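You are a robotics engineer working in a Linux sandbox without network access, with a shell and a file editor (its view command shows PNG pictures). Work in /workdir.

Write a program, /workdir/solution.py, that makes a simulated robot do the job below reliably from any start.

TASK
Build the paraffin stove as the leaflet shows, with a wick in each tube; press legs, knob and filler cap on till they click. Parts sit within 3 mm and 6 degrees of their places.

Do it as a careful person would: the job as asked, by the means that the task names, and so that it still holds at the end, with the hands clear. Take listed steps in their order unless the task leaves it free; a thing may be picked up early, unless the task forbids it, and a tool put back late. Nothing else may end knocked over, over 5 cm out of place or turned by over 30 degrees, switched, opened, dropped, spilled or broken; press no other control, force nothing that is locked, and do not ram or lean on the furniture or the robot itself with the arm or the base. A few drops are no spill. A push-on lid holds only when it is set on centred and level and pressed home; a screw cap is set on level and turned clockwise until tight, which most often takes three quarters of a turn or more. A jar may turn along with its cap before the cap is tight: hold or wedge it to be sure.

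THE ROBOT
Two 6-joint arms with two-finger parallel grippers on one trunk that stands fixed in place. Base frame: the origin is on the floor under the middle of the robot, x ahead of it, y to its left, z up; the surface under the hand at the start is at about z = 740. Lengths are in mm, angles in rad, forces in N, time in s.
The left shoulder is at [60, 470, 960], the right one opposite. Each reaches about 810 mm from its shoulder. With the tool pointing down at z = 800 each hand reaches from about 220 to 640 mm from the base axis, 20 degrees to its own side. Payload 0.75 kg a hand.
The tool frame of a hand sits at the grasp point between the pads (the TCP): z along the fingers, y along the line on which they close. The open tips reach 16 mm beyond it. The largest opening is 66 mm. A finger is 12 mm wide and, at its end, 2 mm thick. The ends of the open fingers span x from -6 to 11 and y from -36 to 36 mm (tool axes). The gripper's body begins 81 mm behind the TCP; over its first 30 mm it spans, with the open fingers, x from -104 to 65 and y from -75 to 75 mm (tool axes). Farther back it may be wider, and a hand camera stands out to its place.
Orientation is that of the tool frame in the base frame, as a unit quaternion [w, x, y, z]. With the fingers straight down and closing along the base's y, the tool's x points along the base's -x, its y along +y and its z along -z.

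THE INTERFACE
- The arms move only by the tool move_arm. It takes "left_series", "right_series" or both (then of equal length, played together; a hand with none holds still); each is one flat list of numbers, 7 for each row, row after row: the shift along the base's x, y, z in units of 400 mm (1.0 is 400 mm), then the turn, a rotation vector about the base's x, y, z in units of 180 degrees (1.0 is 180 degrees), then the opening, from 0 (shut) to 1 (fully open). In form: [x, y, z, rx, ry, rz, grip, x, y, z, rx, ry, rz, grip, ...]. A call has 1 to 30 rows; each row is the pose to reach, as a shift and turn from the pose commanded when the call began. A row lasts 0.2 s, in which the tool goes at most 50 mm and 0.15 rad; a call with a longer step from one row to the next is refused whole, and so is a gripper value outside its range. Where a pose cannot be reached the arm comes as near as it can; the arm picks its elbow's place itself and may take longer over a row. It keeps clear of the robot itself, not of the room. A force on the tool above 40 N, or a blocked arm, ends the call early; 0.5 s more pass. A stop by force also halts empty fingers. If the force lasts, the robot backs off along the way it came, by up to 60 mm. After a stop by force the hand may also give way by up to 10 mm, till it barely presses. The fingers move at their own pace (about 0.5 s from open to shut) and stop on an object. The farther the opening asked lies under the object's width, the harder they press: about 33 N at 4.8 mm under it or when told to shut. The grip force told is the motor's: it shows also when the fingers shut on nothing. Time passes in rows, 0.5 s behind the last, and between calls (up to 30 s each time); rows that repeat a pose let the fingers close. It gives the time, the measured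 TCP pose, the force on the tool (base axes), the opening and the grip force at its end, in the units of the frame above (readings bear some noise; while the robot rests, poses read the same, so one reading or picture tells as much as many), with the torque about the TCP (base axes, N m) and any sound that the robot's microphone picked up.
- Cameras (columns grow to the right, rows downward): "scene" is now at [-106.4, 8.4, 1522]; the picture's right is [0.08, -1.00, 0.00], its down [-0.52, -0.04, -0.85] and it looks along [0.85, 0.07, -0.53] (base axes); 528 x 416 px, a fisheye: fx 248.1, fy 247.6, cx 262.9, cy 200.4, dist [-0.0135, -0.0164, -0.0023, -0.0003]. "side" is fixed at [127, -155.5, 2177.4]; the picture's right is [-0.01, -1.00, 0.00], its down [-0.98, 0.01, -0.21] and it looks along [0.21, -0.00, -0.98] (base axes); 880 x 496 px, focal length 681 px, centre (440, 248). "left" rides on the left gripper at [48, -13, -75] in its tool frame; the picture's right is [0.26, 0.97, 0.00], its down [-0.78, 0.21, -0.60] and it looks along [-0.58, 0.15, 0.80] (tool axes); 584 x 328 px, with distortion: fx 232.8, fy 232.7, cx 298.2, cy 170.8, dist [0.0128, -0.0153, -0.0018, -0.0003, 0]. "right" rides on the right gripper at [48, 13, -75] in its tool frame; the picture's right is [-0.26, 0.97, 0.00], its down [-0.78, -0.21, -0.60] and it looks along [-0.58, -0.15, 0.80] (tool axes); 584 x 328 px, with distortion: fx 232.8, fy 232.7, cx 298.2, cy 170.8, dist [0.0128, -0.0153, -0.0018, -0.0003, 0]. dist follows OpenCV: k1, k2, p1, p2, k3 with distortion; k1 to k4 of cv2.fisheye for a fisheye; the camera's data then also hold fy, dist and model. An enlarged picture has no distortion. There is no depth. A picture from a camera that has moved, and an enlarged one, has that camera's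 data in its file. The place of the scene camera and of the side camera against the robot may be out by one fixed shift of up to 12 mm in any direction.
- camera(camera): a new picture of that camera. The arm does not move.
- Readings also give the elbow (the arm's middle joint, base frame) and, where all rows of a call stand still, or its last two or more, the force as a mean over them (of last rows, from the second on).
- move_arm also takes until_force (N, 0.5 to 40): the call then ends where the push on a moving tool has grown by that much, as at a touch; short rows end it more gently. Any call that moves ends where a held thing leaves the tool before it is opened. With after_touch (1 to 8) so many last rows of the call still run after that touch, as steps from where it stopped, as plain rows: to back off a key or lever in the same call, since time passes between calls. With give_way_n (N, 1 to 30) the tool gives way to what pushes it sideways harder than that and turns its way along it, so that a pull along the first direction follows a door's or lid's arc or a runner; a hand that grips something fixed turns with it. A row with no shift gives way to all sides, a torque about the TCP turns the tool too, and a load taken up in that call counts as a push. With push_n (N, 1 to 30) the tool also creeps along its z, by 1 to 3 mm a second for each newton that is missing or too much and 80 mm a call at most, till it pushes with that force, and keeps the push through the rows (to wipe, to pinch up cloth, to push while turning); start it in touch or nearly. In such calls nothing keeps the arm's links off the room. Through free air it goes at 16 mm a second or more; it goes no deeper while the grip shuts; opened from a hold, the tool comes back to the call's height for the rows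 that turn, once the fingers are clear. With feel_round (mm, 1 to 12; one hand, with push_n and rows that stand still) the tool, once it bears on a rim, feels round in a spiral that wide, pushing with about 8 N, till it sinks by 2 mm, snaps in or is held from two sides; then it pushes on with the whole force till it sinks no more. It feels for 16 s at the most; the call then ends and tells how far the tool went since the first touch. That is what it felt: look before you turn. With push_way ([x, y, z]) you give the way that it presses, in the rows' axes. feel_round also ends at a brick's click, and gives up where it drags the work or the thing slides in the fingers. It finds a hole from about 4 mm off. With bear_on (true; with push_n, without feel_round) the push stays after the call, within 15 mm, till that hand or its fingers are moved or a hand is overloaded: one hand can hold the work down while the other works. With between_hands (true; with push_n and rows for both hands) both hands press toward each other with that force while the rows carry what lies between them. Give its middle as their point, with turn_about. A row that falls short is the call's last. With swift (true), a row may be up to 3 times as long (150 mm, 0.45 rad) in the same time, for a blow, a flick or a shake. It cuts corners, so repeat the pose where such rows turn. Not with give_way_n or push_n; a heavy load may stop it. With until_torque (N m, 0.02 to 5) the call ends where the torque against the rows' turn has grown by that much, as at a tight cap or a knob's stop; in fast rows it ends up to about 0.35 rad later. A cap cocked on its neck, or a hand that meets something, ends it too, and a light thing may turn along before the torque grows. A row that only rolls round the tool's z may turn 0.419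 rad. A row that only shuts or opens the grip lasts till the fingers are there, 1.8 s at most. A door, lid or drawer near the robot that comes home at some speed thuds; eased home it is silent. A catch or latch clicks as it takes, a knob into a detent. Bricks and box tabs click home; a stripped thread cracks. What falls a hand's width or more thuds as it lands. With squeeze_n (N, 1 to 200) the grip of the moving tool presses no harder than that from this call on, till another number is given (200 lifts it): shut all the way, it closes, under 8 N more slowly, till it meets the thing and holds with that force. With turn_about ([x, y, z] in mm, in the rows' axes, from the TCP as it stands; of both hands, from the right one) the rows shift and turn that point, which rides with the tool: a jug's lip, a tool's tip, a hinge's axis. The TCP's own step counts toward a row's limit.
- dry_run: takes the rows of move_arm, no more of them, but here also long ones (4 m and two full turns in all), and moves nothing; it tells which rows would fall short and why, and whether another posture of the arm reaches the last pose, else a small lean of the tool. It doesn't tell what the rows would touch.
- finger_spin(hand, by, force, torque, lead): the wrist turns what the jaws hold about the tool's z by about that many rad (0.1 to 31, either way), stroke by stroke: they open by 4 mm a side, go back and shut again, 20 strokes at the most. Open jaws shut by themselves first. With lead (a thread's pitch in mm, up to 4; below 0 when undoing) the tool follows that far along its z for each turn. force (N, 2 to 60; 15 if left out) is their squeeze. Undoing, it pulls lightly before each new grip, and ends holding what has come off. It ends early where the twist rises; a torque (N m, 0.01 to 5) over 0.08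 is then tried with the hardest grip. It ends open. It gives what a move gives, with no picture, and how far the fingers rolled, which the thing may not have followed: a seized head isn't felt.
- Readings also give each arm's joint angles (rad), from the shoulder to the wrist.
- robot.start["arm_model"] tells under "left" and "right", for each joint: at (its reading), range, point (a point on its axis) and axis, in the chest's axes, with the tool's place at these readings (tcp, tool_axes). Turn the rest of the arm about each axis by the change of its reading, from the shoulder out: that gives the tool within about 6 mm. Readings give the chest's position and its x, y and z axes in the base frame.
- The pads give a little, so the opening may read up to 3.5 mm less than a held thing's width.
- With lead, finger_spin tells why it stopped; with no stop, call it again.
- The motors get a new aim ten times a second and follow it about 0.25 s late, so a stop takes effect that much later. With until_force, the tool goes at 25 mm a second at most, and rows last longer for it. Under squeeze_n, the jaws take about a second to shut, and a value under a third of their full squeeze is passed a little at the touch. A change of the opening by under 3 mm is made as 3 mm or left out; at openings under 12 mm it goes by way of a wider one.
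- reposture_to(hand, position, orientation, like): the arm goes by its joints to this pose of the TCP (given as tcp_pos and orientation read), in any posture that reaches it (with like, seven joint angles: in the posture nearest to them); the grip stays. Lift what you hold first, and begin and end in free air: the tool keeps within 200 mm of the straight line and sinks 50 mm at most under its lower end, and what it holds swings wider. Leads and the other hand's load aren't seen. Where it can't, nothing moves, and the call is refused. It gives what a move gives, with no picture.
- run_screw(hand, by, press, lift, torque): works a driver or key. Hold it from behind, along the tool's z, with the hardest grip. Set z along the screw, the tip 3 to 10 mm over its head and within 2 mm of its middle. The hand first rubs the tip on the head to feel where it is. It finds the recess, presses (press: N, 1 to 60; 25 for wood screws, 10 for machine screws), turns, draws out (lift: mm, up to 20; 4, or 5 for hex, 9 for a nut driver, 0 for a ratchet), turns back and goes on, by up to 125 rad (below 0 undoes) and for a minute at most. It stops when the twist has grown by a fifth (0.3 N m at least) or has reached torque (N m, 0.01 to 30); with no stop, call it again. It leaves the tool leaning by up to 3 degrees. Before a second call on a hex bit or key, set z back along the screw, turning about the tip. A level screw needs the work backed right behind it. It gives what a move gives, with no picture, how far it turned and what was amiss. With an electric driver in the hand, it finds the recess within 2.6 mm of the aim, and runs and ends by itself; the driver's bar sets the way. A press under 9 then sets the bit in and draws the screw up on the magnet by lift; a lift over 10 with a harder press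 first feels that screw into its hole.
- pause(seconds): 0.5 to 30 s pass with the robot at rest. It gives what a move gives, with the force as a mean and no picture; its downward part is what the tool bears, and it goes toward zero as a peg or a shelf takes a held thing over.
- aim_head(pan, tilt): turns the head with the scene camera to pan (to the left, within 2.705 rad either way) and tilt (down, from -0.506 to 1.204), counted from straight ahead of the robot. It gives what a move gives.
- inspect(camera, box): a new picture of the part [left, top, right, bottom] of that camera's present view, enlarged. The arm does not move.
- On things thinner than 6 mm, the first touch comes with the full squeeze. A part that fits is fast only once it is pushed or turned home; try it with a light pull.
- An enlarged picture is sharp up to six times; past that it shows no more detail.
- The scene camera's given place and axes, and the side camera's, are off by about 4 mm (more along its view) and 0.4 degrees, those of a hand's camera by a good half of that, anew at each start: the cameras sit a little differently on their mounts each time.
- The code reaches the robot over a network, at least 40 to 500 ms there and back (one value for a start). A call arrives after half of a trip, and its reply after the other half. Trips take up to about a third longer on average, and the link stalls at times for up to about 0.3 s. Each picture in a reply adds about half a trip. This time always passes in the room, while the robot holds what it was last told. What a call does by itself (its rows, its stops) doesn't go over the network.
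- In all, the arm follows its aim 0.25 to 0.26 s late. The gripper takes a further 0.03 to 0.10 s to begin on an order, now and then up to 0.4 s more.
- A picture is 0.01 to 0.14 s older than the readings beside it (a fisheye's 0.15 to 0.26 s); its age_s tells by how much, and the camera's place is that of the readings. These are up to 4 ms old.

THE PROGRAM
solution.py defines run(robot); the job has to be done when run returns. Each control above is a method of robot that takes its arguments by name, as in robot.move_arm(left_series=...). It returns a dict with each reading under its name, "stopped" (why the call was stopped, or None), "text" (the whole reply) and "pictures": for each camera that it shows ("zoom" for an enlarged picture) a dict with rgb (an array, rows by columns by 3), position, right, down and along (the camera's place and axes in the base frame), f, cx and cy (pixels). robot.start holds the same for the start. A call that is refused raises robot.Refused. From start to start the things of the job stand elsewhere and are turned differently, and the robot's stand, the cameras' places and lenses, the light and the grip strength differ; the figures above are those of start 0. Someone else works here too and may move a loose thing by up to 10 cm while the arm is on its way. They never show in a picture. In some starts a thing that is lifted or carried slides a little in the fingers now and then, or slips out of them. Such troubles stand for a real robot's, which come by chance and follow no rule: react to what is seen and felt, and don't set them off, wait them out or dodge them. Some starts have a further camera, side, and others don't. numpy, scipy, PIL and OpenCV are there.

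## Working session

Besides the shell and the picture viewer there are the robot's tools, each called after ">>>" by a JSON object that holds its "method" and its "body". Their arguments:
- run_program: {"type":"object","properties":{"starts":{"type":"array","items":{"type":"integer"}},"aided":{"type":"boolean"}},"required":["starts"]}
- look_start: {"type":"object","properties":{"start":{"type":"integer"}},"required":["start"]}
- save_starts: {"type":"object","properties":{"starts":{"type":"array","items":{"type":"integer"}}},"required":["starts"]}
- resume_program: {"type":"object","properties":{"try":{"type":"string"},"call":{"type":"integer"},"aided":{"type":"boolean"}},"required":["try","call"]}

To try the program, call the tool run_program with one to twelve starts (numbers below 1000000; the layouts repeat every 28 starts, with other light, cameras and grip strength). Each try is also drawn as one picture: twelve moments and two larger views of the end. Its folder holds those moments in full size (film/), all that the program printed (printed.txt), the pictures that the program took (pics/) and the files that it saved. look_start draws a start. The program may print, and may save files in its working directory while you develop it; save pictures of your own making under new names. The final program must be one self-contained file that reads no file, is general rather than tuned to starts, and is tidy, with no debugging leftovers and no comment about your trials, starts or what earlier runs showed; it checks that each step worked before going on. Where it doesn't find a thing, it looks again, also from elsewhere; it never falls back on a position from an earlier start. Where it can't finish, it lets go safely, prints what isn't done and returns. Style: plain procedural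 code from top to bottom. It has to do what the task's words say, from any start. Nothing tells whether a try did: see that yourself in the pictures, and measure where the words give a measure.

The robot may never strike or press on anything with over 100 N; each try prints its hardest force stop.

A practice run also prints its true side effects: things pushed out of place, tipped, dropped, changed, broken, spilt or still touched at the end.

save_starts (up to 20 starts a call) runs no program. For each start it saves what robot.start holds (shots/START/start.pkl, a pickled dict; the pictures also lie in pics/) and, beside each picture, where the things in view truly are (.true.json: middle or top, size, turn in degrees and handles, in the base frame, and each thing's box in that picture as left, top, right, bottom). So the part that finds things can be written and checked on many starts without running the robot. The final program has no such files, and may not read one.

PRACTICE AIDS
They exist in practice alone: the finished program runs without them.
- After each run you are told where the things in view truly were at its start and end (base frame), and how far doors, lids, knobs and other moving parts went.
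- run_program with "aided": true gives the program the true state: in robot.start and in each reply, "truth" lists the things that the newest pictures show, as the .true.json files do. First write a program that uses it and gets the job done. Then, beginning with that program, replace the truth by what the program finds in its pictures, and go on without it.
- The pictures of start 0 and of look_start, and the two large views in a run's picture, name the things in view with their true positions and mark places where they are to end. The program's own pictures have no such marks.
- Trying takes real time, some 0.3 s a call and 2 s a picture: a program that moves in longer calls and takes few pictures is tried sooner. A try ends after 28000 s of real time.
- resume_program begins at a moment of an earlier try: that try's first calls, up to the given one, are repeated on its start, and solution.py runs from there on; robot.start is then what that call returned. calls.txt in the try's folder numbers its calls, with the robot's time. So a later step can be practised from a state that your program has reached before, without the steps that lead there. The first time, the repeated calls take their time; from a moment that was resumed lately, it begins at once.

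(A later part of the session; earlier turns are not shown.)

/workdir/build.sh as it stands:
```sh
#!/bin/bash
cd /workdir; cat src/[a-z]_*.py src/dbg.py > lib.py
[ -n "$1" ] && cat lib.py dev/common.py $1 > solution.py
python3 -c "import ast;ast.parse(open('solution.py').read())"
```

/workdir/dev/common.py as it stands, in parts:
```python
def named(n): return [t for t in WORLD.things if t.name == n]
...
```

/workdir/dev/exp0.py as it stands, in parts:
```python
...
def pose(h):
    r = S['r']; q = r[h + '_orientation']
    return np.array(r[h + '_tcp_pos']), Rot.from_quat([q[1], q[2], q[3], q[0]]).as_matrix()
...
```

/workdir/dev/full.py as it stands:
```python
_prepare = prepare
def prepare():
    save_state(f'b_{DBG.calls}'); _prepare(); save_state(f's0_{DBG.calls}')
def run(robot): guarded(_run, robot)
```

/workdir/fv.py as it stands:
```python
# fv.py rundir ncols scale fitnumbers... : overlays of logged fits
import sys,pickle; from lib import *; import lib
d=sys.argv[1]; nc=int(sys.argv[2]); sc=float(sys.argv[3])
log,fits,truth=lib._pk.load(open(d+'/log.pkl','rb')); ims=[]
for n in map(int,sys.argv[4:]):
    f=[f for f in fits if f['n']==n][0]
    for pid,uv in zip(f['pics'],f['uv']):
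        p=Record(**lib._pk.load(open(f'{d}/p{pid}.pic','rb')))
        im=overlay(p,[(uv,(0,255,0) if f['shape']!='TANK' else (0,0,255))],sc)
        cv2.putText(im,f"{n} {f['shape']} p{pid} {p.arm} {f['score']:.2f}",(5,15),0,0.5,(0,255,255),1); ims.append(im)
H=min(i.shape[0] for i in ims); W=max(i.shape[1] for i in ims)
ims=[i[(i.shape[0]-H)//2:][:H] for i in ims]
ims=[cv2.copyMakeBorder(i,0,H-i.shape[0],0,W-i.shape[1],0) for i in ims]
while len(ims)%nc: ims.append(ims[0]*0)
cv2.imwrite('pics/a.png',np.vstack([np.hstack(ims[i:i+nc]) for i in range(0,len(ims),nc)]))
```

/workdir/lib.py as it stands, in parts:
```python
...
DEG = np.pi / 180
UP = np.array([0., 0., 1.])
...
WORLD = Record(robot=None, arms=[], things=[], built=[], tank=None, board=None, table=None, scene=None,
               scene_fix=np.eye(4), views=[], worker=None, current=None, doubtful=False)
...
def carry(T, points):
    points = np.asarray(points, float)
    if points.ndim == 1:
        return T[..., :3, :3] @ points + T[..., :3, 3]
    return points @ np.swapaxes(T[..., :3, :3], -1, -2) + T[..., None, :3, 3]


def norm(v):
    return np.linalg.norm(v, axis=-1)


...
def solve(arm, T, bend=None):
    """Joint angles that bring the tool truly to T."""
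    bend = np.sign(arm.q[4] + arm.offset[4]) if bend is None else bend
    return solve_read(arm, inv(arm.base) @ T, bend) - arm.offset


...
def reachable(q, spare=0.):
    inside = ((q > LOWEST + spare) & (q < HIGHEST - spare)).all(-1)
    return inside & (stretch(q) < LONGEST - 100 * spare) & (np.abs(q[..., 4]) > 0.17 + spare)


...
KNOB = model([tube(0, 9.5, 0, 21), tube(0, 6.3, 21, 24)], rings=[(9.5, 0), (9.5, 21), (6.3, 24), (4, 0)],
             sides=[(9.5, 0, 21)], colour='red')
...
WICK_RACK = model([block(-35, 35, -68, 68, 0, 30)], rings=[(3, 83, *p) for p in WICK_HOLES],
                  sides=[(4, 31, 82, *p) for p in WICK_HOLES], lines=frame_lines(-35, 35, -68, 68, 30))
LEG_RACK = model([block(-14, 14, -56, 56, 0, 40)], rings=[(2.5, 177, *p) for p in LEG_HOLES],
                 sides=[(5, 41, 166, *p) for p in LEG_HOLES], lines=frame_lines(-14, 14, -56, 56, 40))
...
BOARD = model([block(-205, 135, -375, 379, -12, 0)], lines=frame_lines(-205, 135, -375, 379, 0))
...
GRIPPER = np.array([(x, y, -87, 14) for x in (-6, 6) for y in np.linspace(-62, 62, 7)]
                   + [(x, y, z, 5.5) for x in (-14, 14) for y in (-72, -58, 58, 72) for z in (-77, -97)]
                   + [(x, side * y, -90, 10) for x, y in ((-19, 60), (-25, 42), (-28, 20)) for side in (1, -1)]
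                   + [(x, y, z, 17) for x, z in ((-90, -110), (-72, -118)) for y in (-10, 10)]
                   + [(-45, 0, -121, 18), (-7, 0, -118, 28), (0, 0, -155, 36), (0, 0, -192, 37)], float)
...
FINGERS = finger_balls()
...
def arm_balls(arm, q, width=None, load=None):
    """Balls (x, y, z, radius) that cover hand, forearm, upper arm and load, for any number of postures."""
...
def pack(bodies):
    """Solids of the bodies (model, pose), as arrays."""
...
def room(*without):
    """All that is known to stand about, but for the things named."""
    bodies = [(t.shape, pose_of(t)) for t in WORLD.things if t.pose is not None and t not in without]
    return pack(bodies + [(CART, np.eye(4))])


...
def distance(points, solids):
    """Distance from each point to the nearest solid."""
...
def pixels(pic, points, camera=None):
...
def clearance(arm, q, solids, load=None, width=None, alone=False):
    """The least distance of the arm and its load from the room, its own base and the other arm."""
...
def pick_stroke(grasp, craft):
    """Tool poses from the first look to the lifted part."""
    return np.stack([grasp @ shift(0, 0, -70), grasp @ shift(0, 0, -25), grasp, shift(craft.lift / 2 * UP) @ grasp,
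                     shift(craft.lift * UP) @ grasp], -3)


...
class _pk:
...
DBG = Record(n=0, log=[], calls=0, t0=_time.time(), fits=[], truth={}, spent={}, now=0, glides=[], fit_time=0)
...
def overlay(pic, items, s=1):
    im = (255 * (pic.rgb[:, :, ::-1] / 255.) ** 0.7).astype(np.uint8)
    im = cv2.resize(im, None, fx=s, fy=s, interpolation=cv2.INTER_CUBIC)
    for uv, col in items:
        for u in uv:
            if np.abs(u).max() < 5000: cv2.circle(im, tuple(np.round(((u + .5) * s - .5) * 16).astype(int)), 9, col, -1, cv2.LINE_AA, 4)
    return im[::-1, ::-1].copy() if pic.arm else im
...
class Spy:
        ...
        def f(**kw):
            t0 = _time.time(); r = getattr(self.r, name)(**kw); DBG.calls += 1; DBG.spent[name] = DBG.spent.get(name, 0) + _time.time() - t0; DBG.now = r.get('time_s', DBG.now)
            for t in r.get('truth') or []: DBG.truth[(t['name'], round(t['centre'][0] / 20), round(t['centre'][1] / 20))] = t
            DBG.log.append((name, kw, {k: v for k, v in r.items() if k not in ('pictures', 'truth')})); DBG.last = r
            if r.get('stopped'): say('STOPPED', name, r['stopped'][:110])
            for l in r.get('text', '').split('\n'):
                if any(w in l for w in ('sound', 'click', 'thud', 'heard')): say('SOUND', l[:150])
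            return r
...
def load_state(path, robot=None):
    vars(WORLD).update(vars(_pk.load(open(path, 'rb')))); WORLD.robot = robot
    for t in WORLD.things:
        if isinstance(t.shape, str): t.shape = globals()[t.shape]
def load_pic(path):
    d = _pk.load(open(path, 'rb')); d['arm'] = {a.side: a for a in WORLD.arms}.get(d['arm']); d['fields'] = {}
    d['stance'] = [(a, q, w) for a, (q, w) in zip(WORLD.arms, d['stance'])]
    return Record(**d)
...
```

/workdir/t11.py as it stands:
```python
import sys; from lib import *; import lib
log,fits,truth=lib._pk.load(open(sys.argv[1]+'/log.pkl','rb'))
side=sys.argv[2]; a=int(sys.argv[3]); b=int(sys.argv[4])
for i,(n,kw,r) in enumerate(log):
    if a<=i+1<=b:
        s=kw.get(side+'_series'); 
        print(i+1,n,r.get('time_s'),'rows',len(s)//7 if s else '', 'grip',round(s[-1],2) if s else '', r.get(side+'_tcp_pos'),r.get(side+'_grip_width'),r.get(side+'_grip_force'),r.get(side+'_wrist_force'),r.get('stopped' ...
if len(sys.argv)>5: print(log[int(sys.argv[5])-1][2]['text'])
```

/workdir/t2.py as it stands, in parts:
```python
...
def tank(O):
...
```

```bash
cd /workdir && grep -n -A44 "DONE filler" runs/025_start20/printed.txt | cut -c1-150; grep -n "knob\|KNOB" runs/025_start20/printed.txt | head -12 | cut -c1-150;  python3 t11.py runs/025_start20 right 205 222 | cut -c1-150
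```

```text
116:[199] === DONE filler cap 1 time 329.4 real 323.41
117-[199] state s1_199
118-[203]   fit99 KNOB [203] sc 0.25 n 123 [ 6.    6.43 -1.09] [13.71 40.99  3.52]
119-[203]   fit100 KNOB [203] sc 0.24 n 128 [5.81 5.16 1.43] [ 5.71 14.41  1.61]
120-[207]   fit101 KNOB [207] sc 0.21 n 69 [-2.45  7.63 -0.96] [ 1.45 18.41 -0.37]
121-[207]   fit102 KNOB [207] sc 0.53 n 124 [-0.64  4.93 -1.09] [-16.9    5.16  -7.27]
122-[211]   fit103 KNOB [211] sc 0.44 n 124 [ 1.06 -0.9  -2.23] [-12.75  -2.55  -2.88]
123-[211]   fit104 KNOB [211] sc 0.43 n 122 [ 1.04 -0.82 -2.06] [-5.31  3.88 -3.19]
124-trying again: the knob lies otherwise than it seemed
125-[216]   fit105 KNOB [216] sc 0.47 n 124 [-0.24  0.68  0.89] [ 0.82  6.19 -4.17]
126-[216]   fit106 KNOB [216] sc 0.47 n 122 [ 0.88 -0.9   0.62] [-2.43  3.7  -3.58]
127-[218]   fit107 KNOB [216, 218] sc 0.44 n 255 [0.59 0.2  1.89] [ 0.72  0.83 -0.44]
128-[218]   fit108 KNOB [216, 218] sc 0.44 n 249 [ 1.12 -1.53 -0.47] [-4.03 -2.41  0.89]
129-[221] STOPPED move_arm stopped in row 3 (left hand): the held thing left the tool; the commanded pose is now the measured one
130-trying again: the knob has slipped out of the fingers
131-[232]   fit109 BOARD [227, 228, 229, 230, 231, 232] sc 0.85 n 219 [-0.73  0.05  0.  ] [ 0.   0.  -0.1]
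132-[232]   fit110 KNOB [229] sc 0.45 n 22 [1.35 1.96 1.06] [-10.53  -2.75  12.58]
133-[232]   fit111 KNOB [228] sc 0.29 n 34 [-0.88  1.41 -0.08] [ 3.73 -1.04 14.71]
134-[232]   fit112 KNOB [228] sc 0.44 n 38 [-2.07 -6.32 -0.11] [-1.16  0.28  2.45]
135-[232]   fit113 KNOB [227] sc 0.59 n 16 [-3.07 -7.14 -0.13] [ 3.03 -1.29 -3.22]
136-[232]   fit114 KNOB [228] sc 0.00 n 0 [0. 0. 0.] [0. 0. 0.]
137-[232] search knob [418. 157. 763.] [-0.45  0.87 -0.19]
138-[237]   fit115 KNOB [237] sc 0.87 n 123 [-4.86 -2.13 -0.88] [8.04 5.84 7.77]
139-[237]   fit116 KNOB [237] sc 0.74 n 105 [-3.41 -4.74 -1.28] [8.04 5.86 7.85]
140-trying again: the knob cannot be gripped where it is
141-trying again: the knob cannot be gripped where it is
142-trying again: the knob cannot be gripped where it is
143-trying again: the knob cannot be gripped where it is
144-trying again: the knob cannot be gripped where it is
145-trying again: the knob cannot be gripped where it is
146-trying again: the knob cannot be gripped where it is
147-trying again: the knob cannot be gripped where it is
148-stopped: the knob could not be fitted; not fitted: knob, wick, wick, wick, wick, wick, wick, wick, wick, inner sleeve, outer sleeve, wind shield, 
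149-[239] real time 469.96 {'reposture_to': 211, 'aim_head': 1, 'camera': 1, 'inspect': 37, 'move_arm': 95} fits 9.91
59:[14]   fit51 KNOB [11] sc 0.34 n 29 [3.01 0.03 1.18] [  3.92 -27.68   0.23]
60:[14]   fit52 KNOB [10] sc 0.33 n 38 [-0.86  2.03  0.23] [-5.9   1.68 11.35]
61:[14]   fit53 KNOB [10] sc 0.28 n 34 [-0.6   1.02  0.15] [ 4.94 -1.05 13.43]
62:[14]   fit54 KNOB [11] sc 0.40 n 29 [-1.17 -6.42 -1.45] [ -2.68 -22.5   -0.48]
63:[14]   fit55 KNOB [13] sc 0.00 n 0 [0. 0. 0.] [0. 0. 0.]
64:[14] search knob [425. 152. 764.] [ 0.38 -0.05 -0.92]
118:[203]   fit99 KNOB [203] sc 0.25 n 123 [ 6.    6.43 -1.09] [13.71 40.99  3.52]
119:[203]   fit100 KNOB [203] sc 0.24 n 128 [5.81 5.16 1.43] [ 5.71 14.41  1.61]
120:[207]   fit101 KNOB [207] sc 0.21 n 69 [-2.45  7.63 -0.96] [ 1.45 18.41 -0.37]
121:[207]   fit102 KNOB [207] sc 0.53 n 124 [-0.64  4.93 -1.09] [-16.9    5.16  -7.27]
122:[211]   fit103 KNOB [211] sc 0.44 n 124 [ 1.06 -0.9  -2.23] [-12.75  -2.55  -2.88]
123:[211]   fit104 KNOB [211] sc 0.43 n 122 [ 1.04 -0.82 -2.06] [-5.31  3.88 -3.19]
205 reposture_to 338.1 rows  grip  [578.0, -136.2, 885.8] 39.2 0.0 [-13.2, -5.9, -1.7] None
206 move_arm 339.2 rows  grip  [578.2, -136.1, 886.1] 39.2 0.1 [-13.0, -4.7, -2.6] None
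207 inspect None rows  grip  None None None None None
208 reposture_to 341.1 rows  grip  [578.6, -136.2, 886.5] 39.2 0.1 [-10.9, -3.1, -0.7] None
209 reposture_to 342.2 rows  grip  [578.7, -136.1, 886.8] 39.2 0.1 [-8.5, -3.2, -1.2] None
210 move_arm 344.0 rows  grip  [578.8, -136.1, 887.0] 39.2 0.1 [-7.5, -3.1, 0.3] None
211 inspect None rows  grip  None None None None None
212 move_arm 345.9 rows  grip  [578.9, -136.0, 887.2] 39.2 0.0 [-6.1, -1.7, -0.6] None
213 reposture_to 347.1 rows  grip  [579.0, -136.0, 887.3] 39.2 0.1 [-4.6, -1.6, -0.9] None
214 reposture_to 348.1 rows  grip  [579.0, -136.0, 887.3] 39.2 0.1 [-4.9, -1.6, -1.1] None
215 move_arm 349.8 rows  grip  [579.1, -136.0, 887.4] 39.2 0.1 [-4.1, -2.0, -0.8] None
216 inspect None rows  grip  None None None None None
217 move_arm 352.1 rows  grip  [579.2, -136.0, 887.5] 39.2 0.1 [-3.1, -1.3, -0.7] None
218 inspect None rows  grip  None None None None None
219 move_arm 354.2 rows  grip  [579.2, -136.0, 887.6] 39.2 0.0 [-3.4, -1.5, -1.1] None
220 move_arm 356.0 rows  grip  [579.2, -136.0, 887.6] 39.2 0.1 [-2.6, -1.2, 0.3] None
221 move_arm 357.8 rows  grip  [579.3, -136.0, 887.7] 39.2 0.2 [-10.7, -4.2, -2.2] stopped in row 3 (left hand): the held thing left the tool; the com
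222 reposture_to 359.5 rows  grip  [579.3, -135.9, 888.0] 39.2 0.1 [-9.7, -4.5, -2.1] None
```

```bash
cd /workdir && ./build.sh dev/full.py; python3 fv.py runs/025_start0 2 1.2 87 91 95 234
```

```text
(no output)
```

View /workdir/pics/a.png

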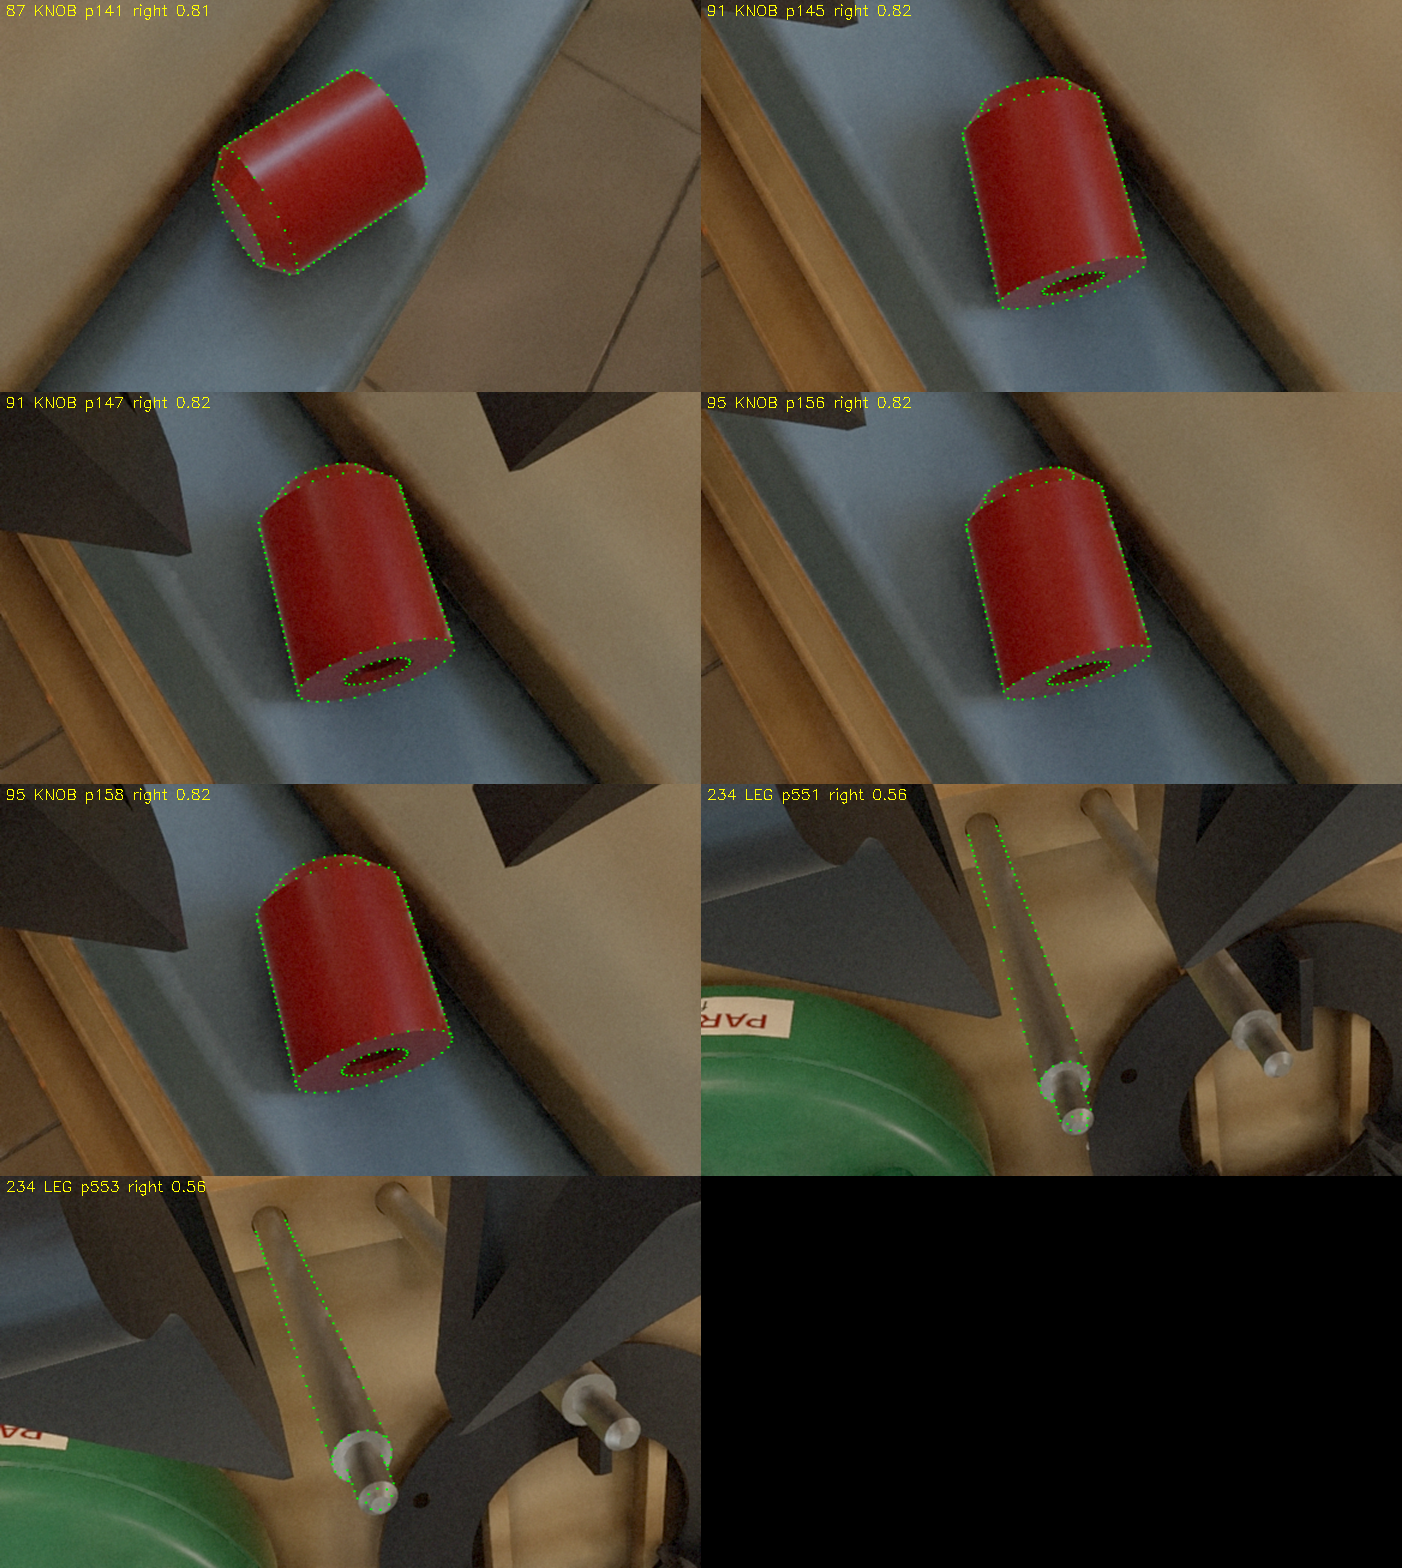

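```bash
cd /workdir && python3 t11.py runs/025_start20 left 216 223 | cut -c1-150; python3 fv.py runs/025_start20 3 0.9 99 102 103 107 115
```

```text
216 inspect None rows  grip  None None None None None
217 move_arm 352.1 rows 5 grip 0.52 [438.2, 159.9, 801.7] 33.9 0.2 [-3.7, 1.1, -0.4] None
218 inspect None rows  grip  None None None None None
219 move_arm 354.2 rows 4 grip 0.52 [425.5, 161.5, 781.0] 33.9 0.0 [-11.2, 7.5, -0.7] None
220 move_arm 356.0 rows 5 grip 0.0 [425.4, 161.3, 781.9] 16.2 27.7 [2.6, -1.5, 1.0] None
221 move_arm 357.8 rows 8 grip 0.0 [426.2, 162.1, 803.7] 0.0 21.5 [-7.8, 4.2, -0.8] stopped in row 3 (left hand): the held thing left the tool; the co
222 reposture_to 359.5 rows  grip  [450.1, 222.6, 983.5] 0.0 22.5 [15.7, -7.4, 2.4] None
223 reposture_to 361.1 rows  grip  [402.0, 308.4, 1122.6] 0.0 21.5 [10.8, -4.1, 8.3] None
```

View /workdir/pics/a.png

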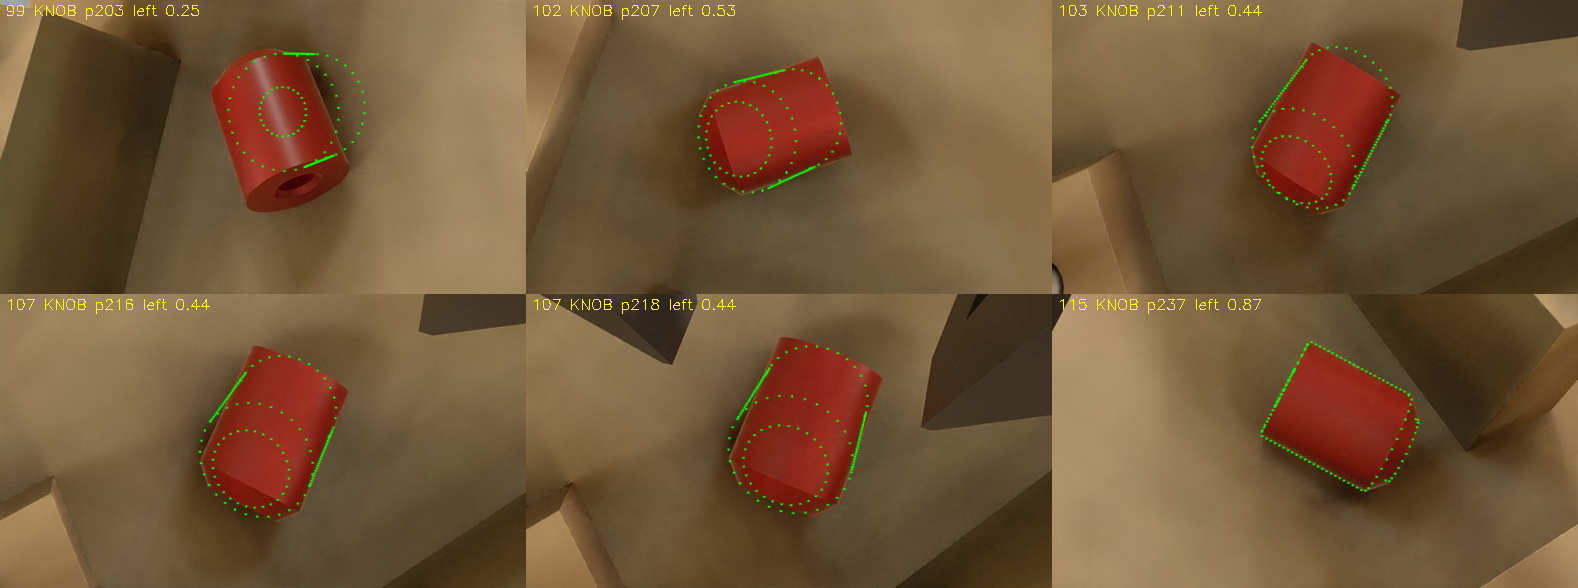

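```bash
cd /workdir && cat t21.py t22.py; cat > t30.py <<'E'
import sys,time; from lib import *; import lib
DBG.quiet=True
load_state('runs/025_start20/s1_199.state')
log,fits,truth=lib._pk.load(open('runs/025_start20/log.pkl','rb'))
k=named('knob')[0]; k.pose=[f for f in fits if f['n']==115][0]['pose']
for a in WORLD.arms: a.q=a.rest
print(k.pose)
for t in WORLD.things: print(t.name, t.pose[:3,3].round(), (np.arctan2(t.pose[1,0],t.pose[0,0])/DEG).round())
E
python3 t30.py | grep -v wick; ls runs/025_start20/film
```

```text
from dry import *
def why(t,seat):
    craft=t.shape.craft; strokes=pick_stroke(t.pose@craft.turns@craft.grips[:,None],craft)
    print('  at',carry(inv(WORLD.tank.pose)@t.pose,t.shape.middle).round(),t.pose[:3,2],'tank',WORLD.tank.pose[:2,3])
    for arm in WORLD.arms:
        q=np.stack([solve(arm,strokes,b) for b in (1,-1)],-3); able=reachable(q,0.04).all(-1)&(np.abs(np.diff(q,axis=-2)).max((-1,-2))<0.9)
        pm=rate_places(arm,t,seat,craft.grips)[1].max(1)
        c=np.full(able.shape+(5,),-99.); 
        if able.any(): c[able]=np.stack([clearance(arm,q[able][:,i],room(t),width=craft.opening,alone=True) for i in range(5)],-1)
        c=c.reshape(len(c),-1,5); s=(c-[14,4,1,3,12]).min(-1)
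        o=[]
        for g in np.argsort(-s.max(1))[:5]:
            G=craft.grips[g]; o.append(f'{np.arccos(-G[2,2])/DEG:.0f}{"u" if G[2,0]>0 else "d"} {c[g,s[g].argmax()].round().astype(int)} pl{pm[g]:.0f}')
        print('   ',arm.side,able.sum(),'placeable',(pm>-99).sum(),'/',len(pm),' | '.join(o))
if __name__=='__main__':
  for s,n,k in (2,'knob',1),(9,'knob',1),(12,'knob',1),(17,'knob',1),(23,'filler cap',0),(20,'filler cap',0):
    setup(s); print(s,n); why(named(n)[0],WORLD.tank.pose@STEPS[k][1])
from dry import *
def limit(arm,q,t,w):
    c,r=arm_balls(arm,q,w); o=[]
    for u in WORLD.things:
        if u is t or u.pose is None: continue
        d=distance(c,pack([(u.shape,u.pose)]))-r; o.append((round(float(d.min()),1),u.name,int(d.argmin())))
    return sorted(o)[:2]
if __name__=='__main__':
  setup(9); t=named('knob')[0]; craft=KNOB.craft; strokes=pick_stroke(t.pose@craft.turns@craft.grips[:,None],craft); arm=WORLD.arms[1]
  for g,G in enumerate(craft.grips):
    S=strokes[g]; i=np.argmin(S[:,2,2,2]); q=solve(arm,S[i,2],1)
    print(f'{np.arccos(-G[2,2])/DEG:.0f}{"u" if G[2,0]>0 else "d"}',S[i,2,:3,2],S[i,2,:3,1],reachable(q),limit(arm,q,t,craft.opening))
  print(FINGERS[:12], len(FINGERS), len(GRIPPER), t.pose, WORLD.board.pose)
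00_0s.png
01_43s.png
02_59s.png
03_82s.png
04_100s.png
05_128s.png
06_151s.png
07_191s.png
08_225s.png
09_284s.png
10_334s.png
11_418s.pngTraceback (most recent call last):
  File "/workdir/t30.py", line 5, in <module>
    k=named('knob')[0]; k.pose=[f for f in fits if f['n']==115][0]['pose']
      ^^^^^
NameError: name 'named' is not defined
```

```bash
cd /workdir && echo 'def named(n): return [t for t in WORLD.things if t.name == n]' >> src/dbg.py && ./build.sh && cat >> t30.py <<'E'
def limit(arm,q,t,w):
    c,r=arm_balls(arm,q,w); o=[]
    for u in WORLD.things:
        if u is t or u.pose is None: continue
        d=distance(c,pack([(u.shape,u.pose)]))-r; o.append((round(float(d.min()),1),u.name,int(d.argmin())))
    return sorted(o)[:2]
craft=KNOB.craft; strokes=pick_stroke(k.pose@craft.turns@craft.grips[:,None],craft)
for arm in WORLD.arms:
    q=np.stack([solve(arm,strokes,b) for b in (1,-1)],-3); able=reachable(q,0.04).all(-1)&(np.abs(np.diff(q,axis=-2)).max((-1,-2))<0.9)
    c=np.full(able.shape+(5,),-99.); c[able]=np.stack([clearance(arm,q[able][:,i],room(k),width=craft.opening,alone=True) for i in range(5)],-1)
    s=(c-[12,4,1,3,10]).min(-1)
    for f in np.argsort(-s.ravel())[:6]:
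        i=np.unravel_index(f,s.shape); G=craft.grips[i[0]]; w=(c[i]-[12,4,1,3,10]).argmin()
        print(arm.side,f'{np.arccos(-G[2,2])/DEG:.0f}{"u" if G[2,0]>0 else "d"}',craft.widths[i[0]],strokes[i[0],i[1],2,:3,2],c[i].round(),limit(arm,q[i][w],k,craft.opening))
print(len(FINGERS),len(GRIPPER))
E
python3 t30.py | grep -v "^wick"; python3 -c "
import cv2; im=cv2.imread('runs/025_start20/film/11_418s.png'); print(im.shape); cv2.imwrite('pics/a.png',im)"
```

```text
[[ -0.02  -0.82  -0.58 420.15]
 [ -0.03  -0.58   0.82 144.68]
 [ -1.     0.04  -0.02 762.28]
 [  0.     0.     0.     1.  ]]
tank [535. -23. 752.] -0.0
board [535. -25. 752.] -0.0
table [535. -23. 752.] -0.0
leg rack [372. 114. 749.] 0.0
pot stand [563. 233. 761.] -0.0
wind shield [ 659. -272.  752.] -0.0
outer sleeve [ 476. -421.  749.] -0.0
inner sleeve [334.  -1. 752.] -0.0
flame spreader [ 392. -224.  752.] -0.0
filler cap [ 581. -103.  814.] -0.0
knob [420. 145. 762.] -121.0
leg [372.  74. 749.] 0.0
leg [372. 114. 749.] 0.0
leg [372. 154. 749.] 0.0
battens [563. 233. 761.] -0.0
left 105d 19 [-0.37  0.04 -0.93] [30. 12.  2.  6.  8.] [(8.3, 'leg', 74), (11.9, 'leg', 42)]
left 90d 19 [-0.43 -0.32 -0.85] [23.  8. -2. 11. 13.] [(-1.5, 'board', 1), (1.5, 'wick rack', 25)]
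left 90d 19 [-0.43 -0.32 -0.85] [23.  8. -2. 11. 13.] [(-1.5, 'board', 1), (1.5, 'wick rack', 25)]
left 90u 19 [-0.43 -0.32 -0.85] [25.  9. -2. 11. 15.] [(-1.6, 'board', 4), (0.2, 'wick', 98)]
left 90u 19 [-0.43 -0.32 -0.85] [25.  9. -2. 11. 15.] [(-1.6, 'board', 4), (0.2, 'wick', 98)]
left 105d 19 [-0.56 -0.1  -0.82] [44. 18. -3. 12. 19.] [(-2.6, 'board', 5), (9.0, 'wick rack', 25)]
(400, 640, 3)Traceback (most recent call last):
  File "/workdir/t30.py", line 18, in <module>
    c=np.full(able.shape+(5,),-99.); c[able]=np.stack([clearance(arm,q[able][:,i],room(k),width=craft.opening,alone=True) for i in range(5)],-1)
                                                       ~~~~~~~~~^^^^^^^^^^^^^^^^^^^^^^^^^^^^^^^^^^^^^^^^^^^^^^^^^^^^^^^^^
  File "/workdir/lib.py", line 776, in clearance
    least = (distance(centres, solids) - radii).min(-1)
             ~~~~~~~~^^^^^^^^^^^^^^^^^
  File "/workdir/lib.py", line 312, in distance
    return np.concatenate(out).reshape(points.shape[:-1])
           ~~~~~~~~~~~~~~^^^^^
ValueError: need at least one array to concatenate
```

View /workdir/pics/a.png

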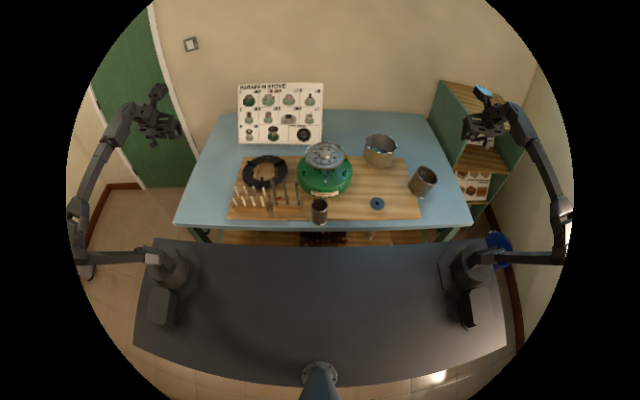

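```bash
cd /workdir && cat > t31.py <<'E'
import sys,time; from lib import *; import lib
DBG.quiet=True
ims=[]
for d,st,ps in ('runs/025_start0','s1_136',(141,145,158)),('runs/025_start20','s1_199',(203,211,237)):
    load_state(f'{d}/{st}.state')
    for p in ps:
        pic=load_pic(f'{d}/p{p}.pic'); items=[]
        for t in WORLD.things:
            if t.shape in (BOARD,LEG_RACK,WICK_RACK):
                L=np.vstack([np.linspace(a,b,int(norm(a-b))) for a,b in t.shape.lines]); P=carry(t.pose,L)
                h=12 if t.shape is BOARD else L[0,2]
                items+=[(pixels(pic,P),(0,255,0)),(pixels(pic,P-h*UP),(255,0,0))]
        ims.append(overlay(pic,items,0.9))
    print(WORLD.board.pose,WORLD.tank.pose)
cv2.imwrite('pics/a.png',np.vstack([np.hstack(ims[:3]),np.hstack(ims[3:])]))
E
python3 t31.py
```

```text
[[   1.     -0.01    0.    490.24]
 [   0.01    1.      0.   -170.96]
 [  -0.     -0.      1.    751.38]
 [   0.      0.      0.      1.  ]] [[   1.     -0.01   -0.    489.49]
 [   0.01    1.      0.   -168.3 ]
 [   0.     -0.      1.    751.38]
 [   0.      0.      0.      1.  ]]
[[  1.     0.     0.   534.75]
 [ -0.     1.     0.   -24.82]
 [ -0.    -0.     1.   751.86]
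 [  0.     0.     0.     1.  ]] [[  1.     0.01   0.   535.07]
 [ -0.01   1.    -0.   -22.66]
 [ -0.     0.     1.   751.85]
 [  0.     0.     0.     1.  ]]
```

View /workdir/pics/a.png

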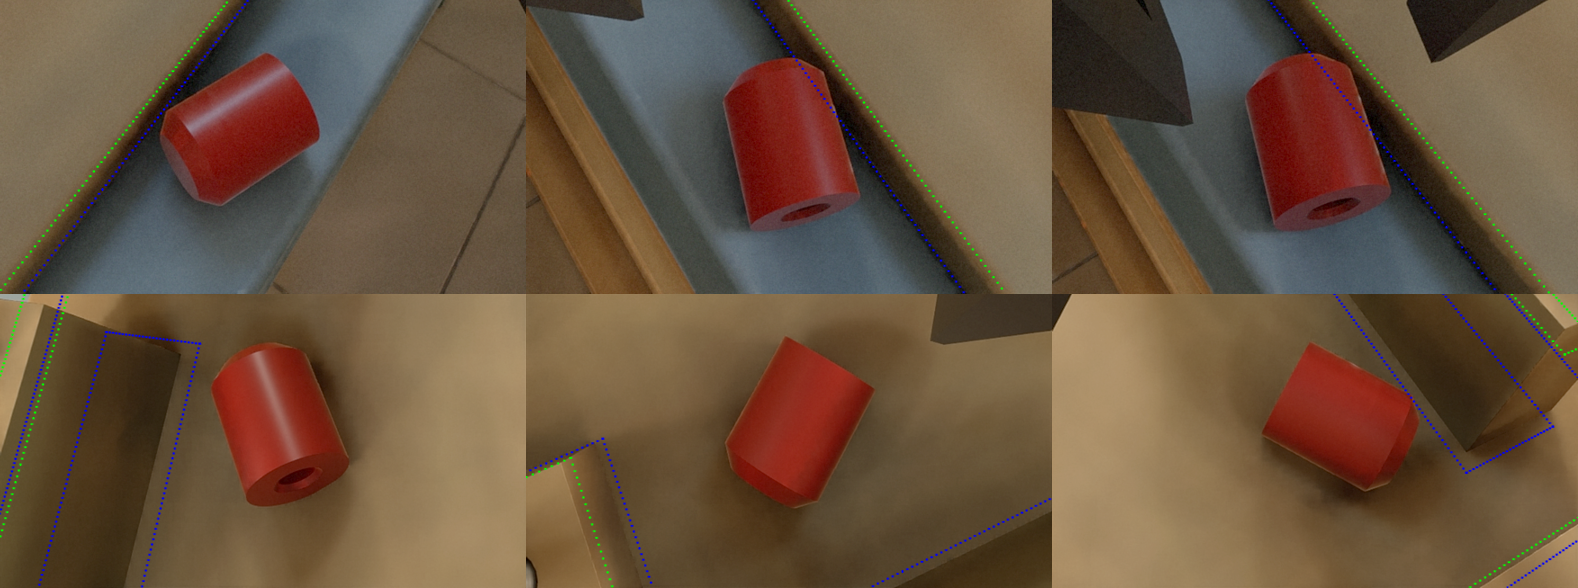

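```bash
cd /workdir && python3 t11.py runs/025_start0 right 491 506 | grep -v inspect | cut -c1-120; python3 t11.py runs/025_start0 right 221 229 | grep -v inspect | cut -c1-120; grep "^\[\(48[89]\|49.\|50[0-5]\)\]" runs/025_start0/printed.txt | cut -c1-130; python3 t11.py runs/025_start0 right 1 0 556 | head -8 | cut -c1-400
```

```text
491 move_arm 709.6 rows 5 grip 0.0 [328.5, -374.4, 783.4] 12.5 32.6 [-0.4, 0.3, -0.5] None
492 move_arm 711.9 rows 8 grip 0.0 [327.2, -375.2, 833.5] 12.5 32.8 [-2.0, -0.4, -2.3] None
494 reposture_to 713.9 rows  grip  [436.6, -325.9, 954.4] 12.5 32.8 [-0.7, -0.9, -6.6] None
495 reposture_to 715.3 rows  grip  [469.3, -272.6, 1112.6] 12.5 33.2 [-1.5, -0.6, -6.9] None
496 reposture_to 716.6 rows  grip  [487.6, -183.7, 1026.0] 12.5 32.5 [-18.2, -7.5, -7.2] None
497 move_arm 718.1 rows 4 grip 0.0 [487.8, -181.7, 999.5] 12.5 32.8 [12.4, 5.2, 2.9] None
501 move_arm 721.1 rows 3 grip 0.0 [487.8, -184.0, 1001.1] 12.5 32.8 [-2.3, -0.1, -2.3] None
502 move_arm 722.3 rows 3 grip 0.0 [488.4, -181.0, 1002.2] 12.5 33.2 [3.8, 1.6, -0.1] None
503 move_arm 723.7 rows 3 grip 0.0 [488.6, -183.5, 1001.9] 12.5 32.8 [-4.5, -1.9, -2.8] None
504 move_arm 725.0 rows 3 grip 0.0 [488.6, -182.1, 1001.2] 12.5 32.9 [-1.7, -1.3, -3.6] None
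505 move_arm 727.1 rows 7 grip 0.0 [488.7, -181.2, 989.0] 12.5 33.1 [13.4, 4.3, 6.7] None
506 move_arm 728.3 rows 3 grip 0.0 [488.3, -181.4, 989.1] 12.5 32.8 [3.5, 1.4, 0.7] None
221 move_arm 330.7 rows 5 grip 0.0 [326.4, 81.9, 836.4] 6.4 32.6 [0.8, 3.5, -0.4] None
222 move_arm 333.1 rows 9 grip 0.0 [325.7, 81.4, 894.7] 6.4 32.5 [-0.4, -1.3, -2.3] None
224 reposture_to 335.6 rows  grip  [302.8, 0.3, 1105.7] 6.4 32.6 [3.7, 15.0, 3.5] None
225 reposture_to 337.0 rows  grip  [275.7, -151.4, 1248.3] 6.4 33.2 [2.5, 8.9, 6.3] None
226 reposture_to 338.6 rows  grip  [522.2, -164.0, 995.5] 6.4 33.1 [-8.7, -8.3, -1.2] None
227 move_arm 340.0 rows 4 grip 0.0 [523.3, -166.5, 968.4] 6.4 32.9 [-1.0, -3.2, -3.5] None
[489]   fit215 SPREADER [487, 489] sc 0.60 n 271 [0.12 0.01 0.22] [-0.   -0.03  0.  ]
[492] pick_up flame spreader right 0.7 t30u h21 width 12.5 [-2.0, -0.4, -2.3]
[493]   fit216 STOVE [493] sc 0.85 n 780 [-0.15 -0.37 -0.  ] [ 0.    0.   -0.19]
[498]   fit217 STOVE [498] sc 0.82 n 620 [ 0.3  -0.02 -0.32] [ 0.14 -0.16 -0.18]
[499]   fit218 STOVE [499] sc 0.80 n 139 [-0.39 -0.11 -0.37] [-0.03  0.04 -0.01]
[500]   fit219 STOVE [500] sc 0.74 n 316 [-0.62  0.51 -0.35] [ 0.08 -0.02 -0.01]
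[500]   fit220 SPREADER [498, 499, 500] sc 0.66 n 319 [ 0.24  0.13 -5.84] [0.78 0.05 0.  ]
[500] measure [-1.01  0.68 10.93] [ 0.09 -0.79]
[505] enter True [0.3  1.32 0.79] [ 0.26 -0.49] [13.4, 4.3, 6.7]
time_s: 804.1
left_tcp_pos: [549.0, -35.9, 887.0]
left_orientation: [0.521, 0.808, -0.084, 0.262]
left_wrist_force: [1.9, -1.2, -0.7]
left_ft_torque: [0.08, -0.02, -0.02]
left_grip_width: 65.9
left_grip_force: 0.0
left_joint angles: [0.661, 0.908, 0.0, 1.173, 1.805, 0.531, 2.11]
```

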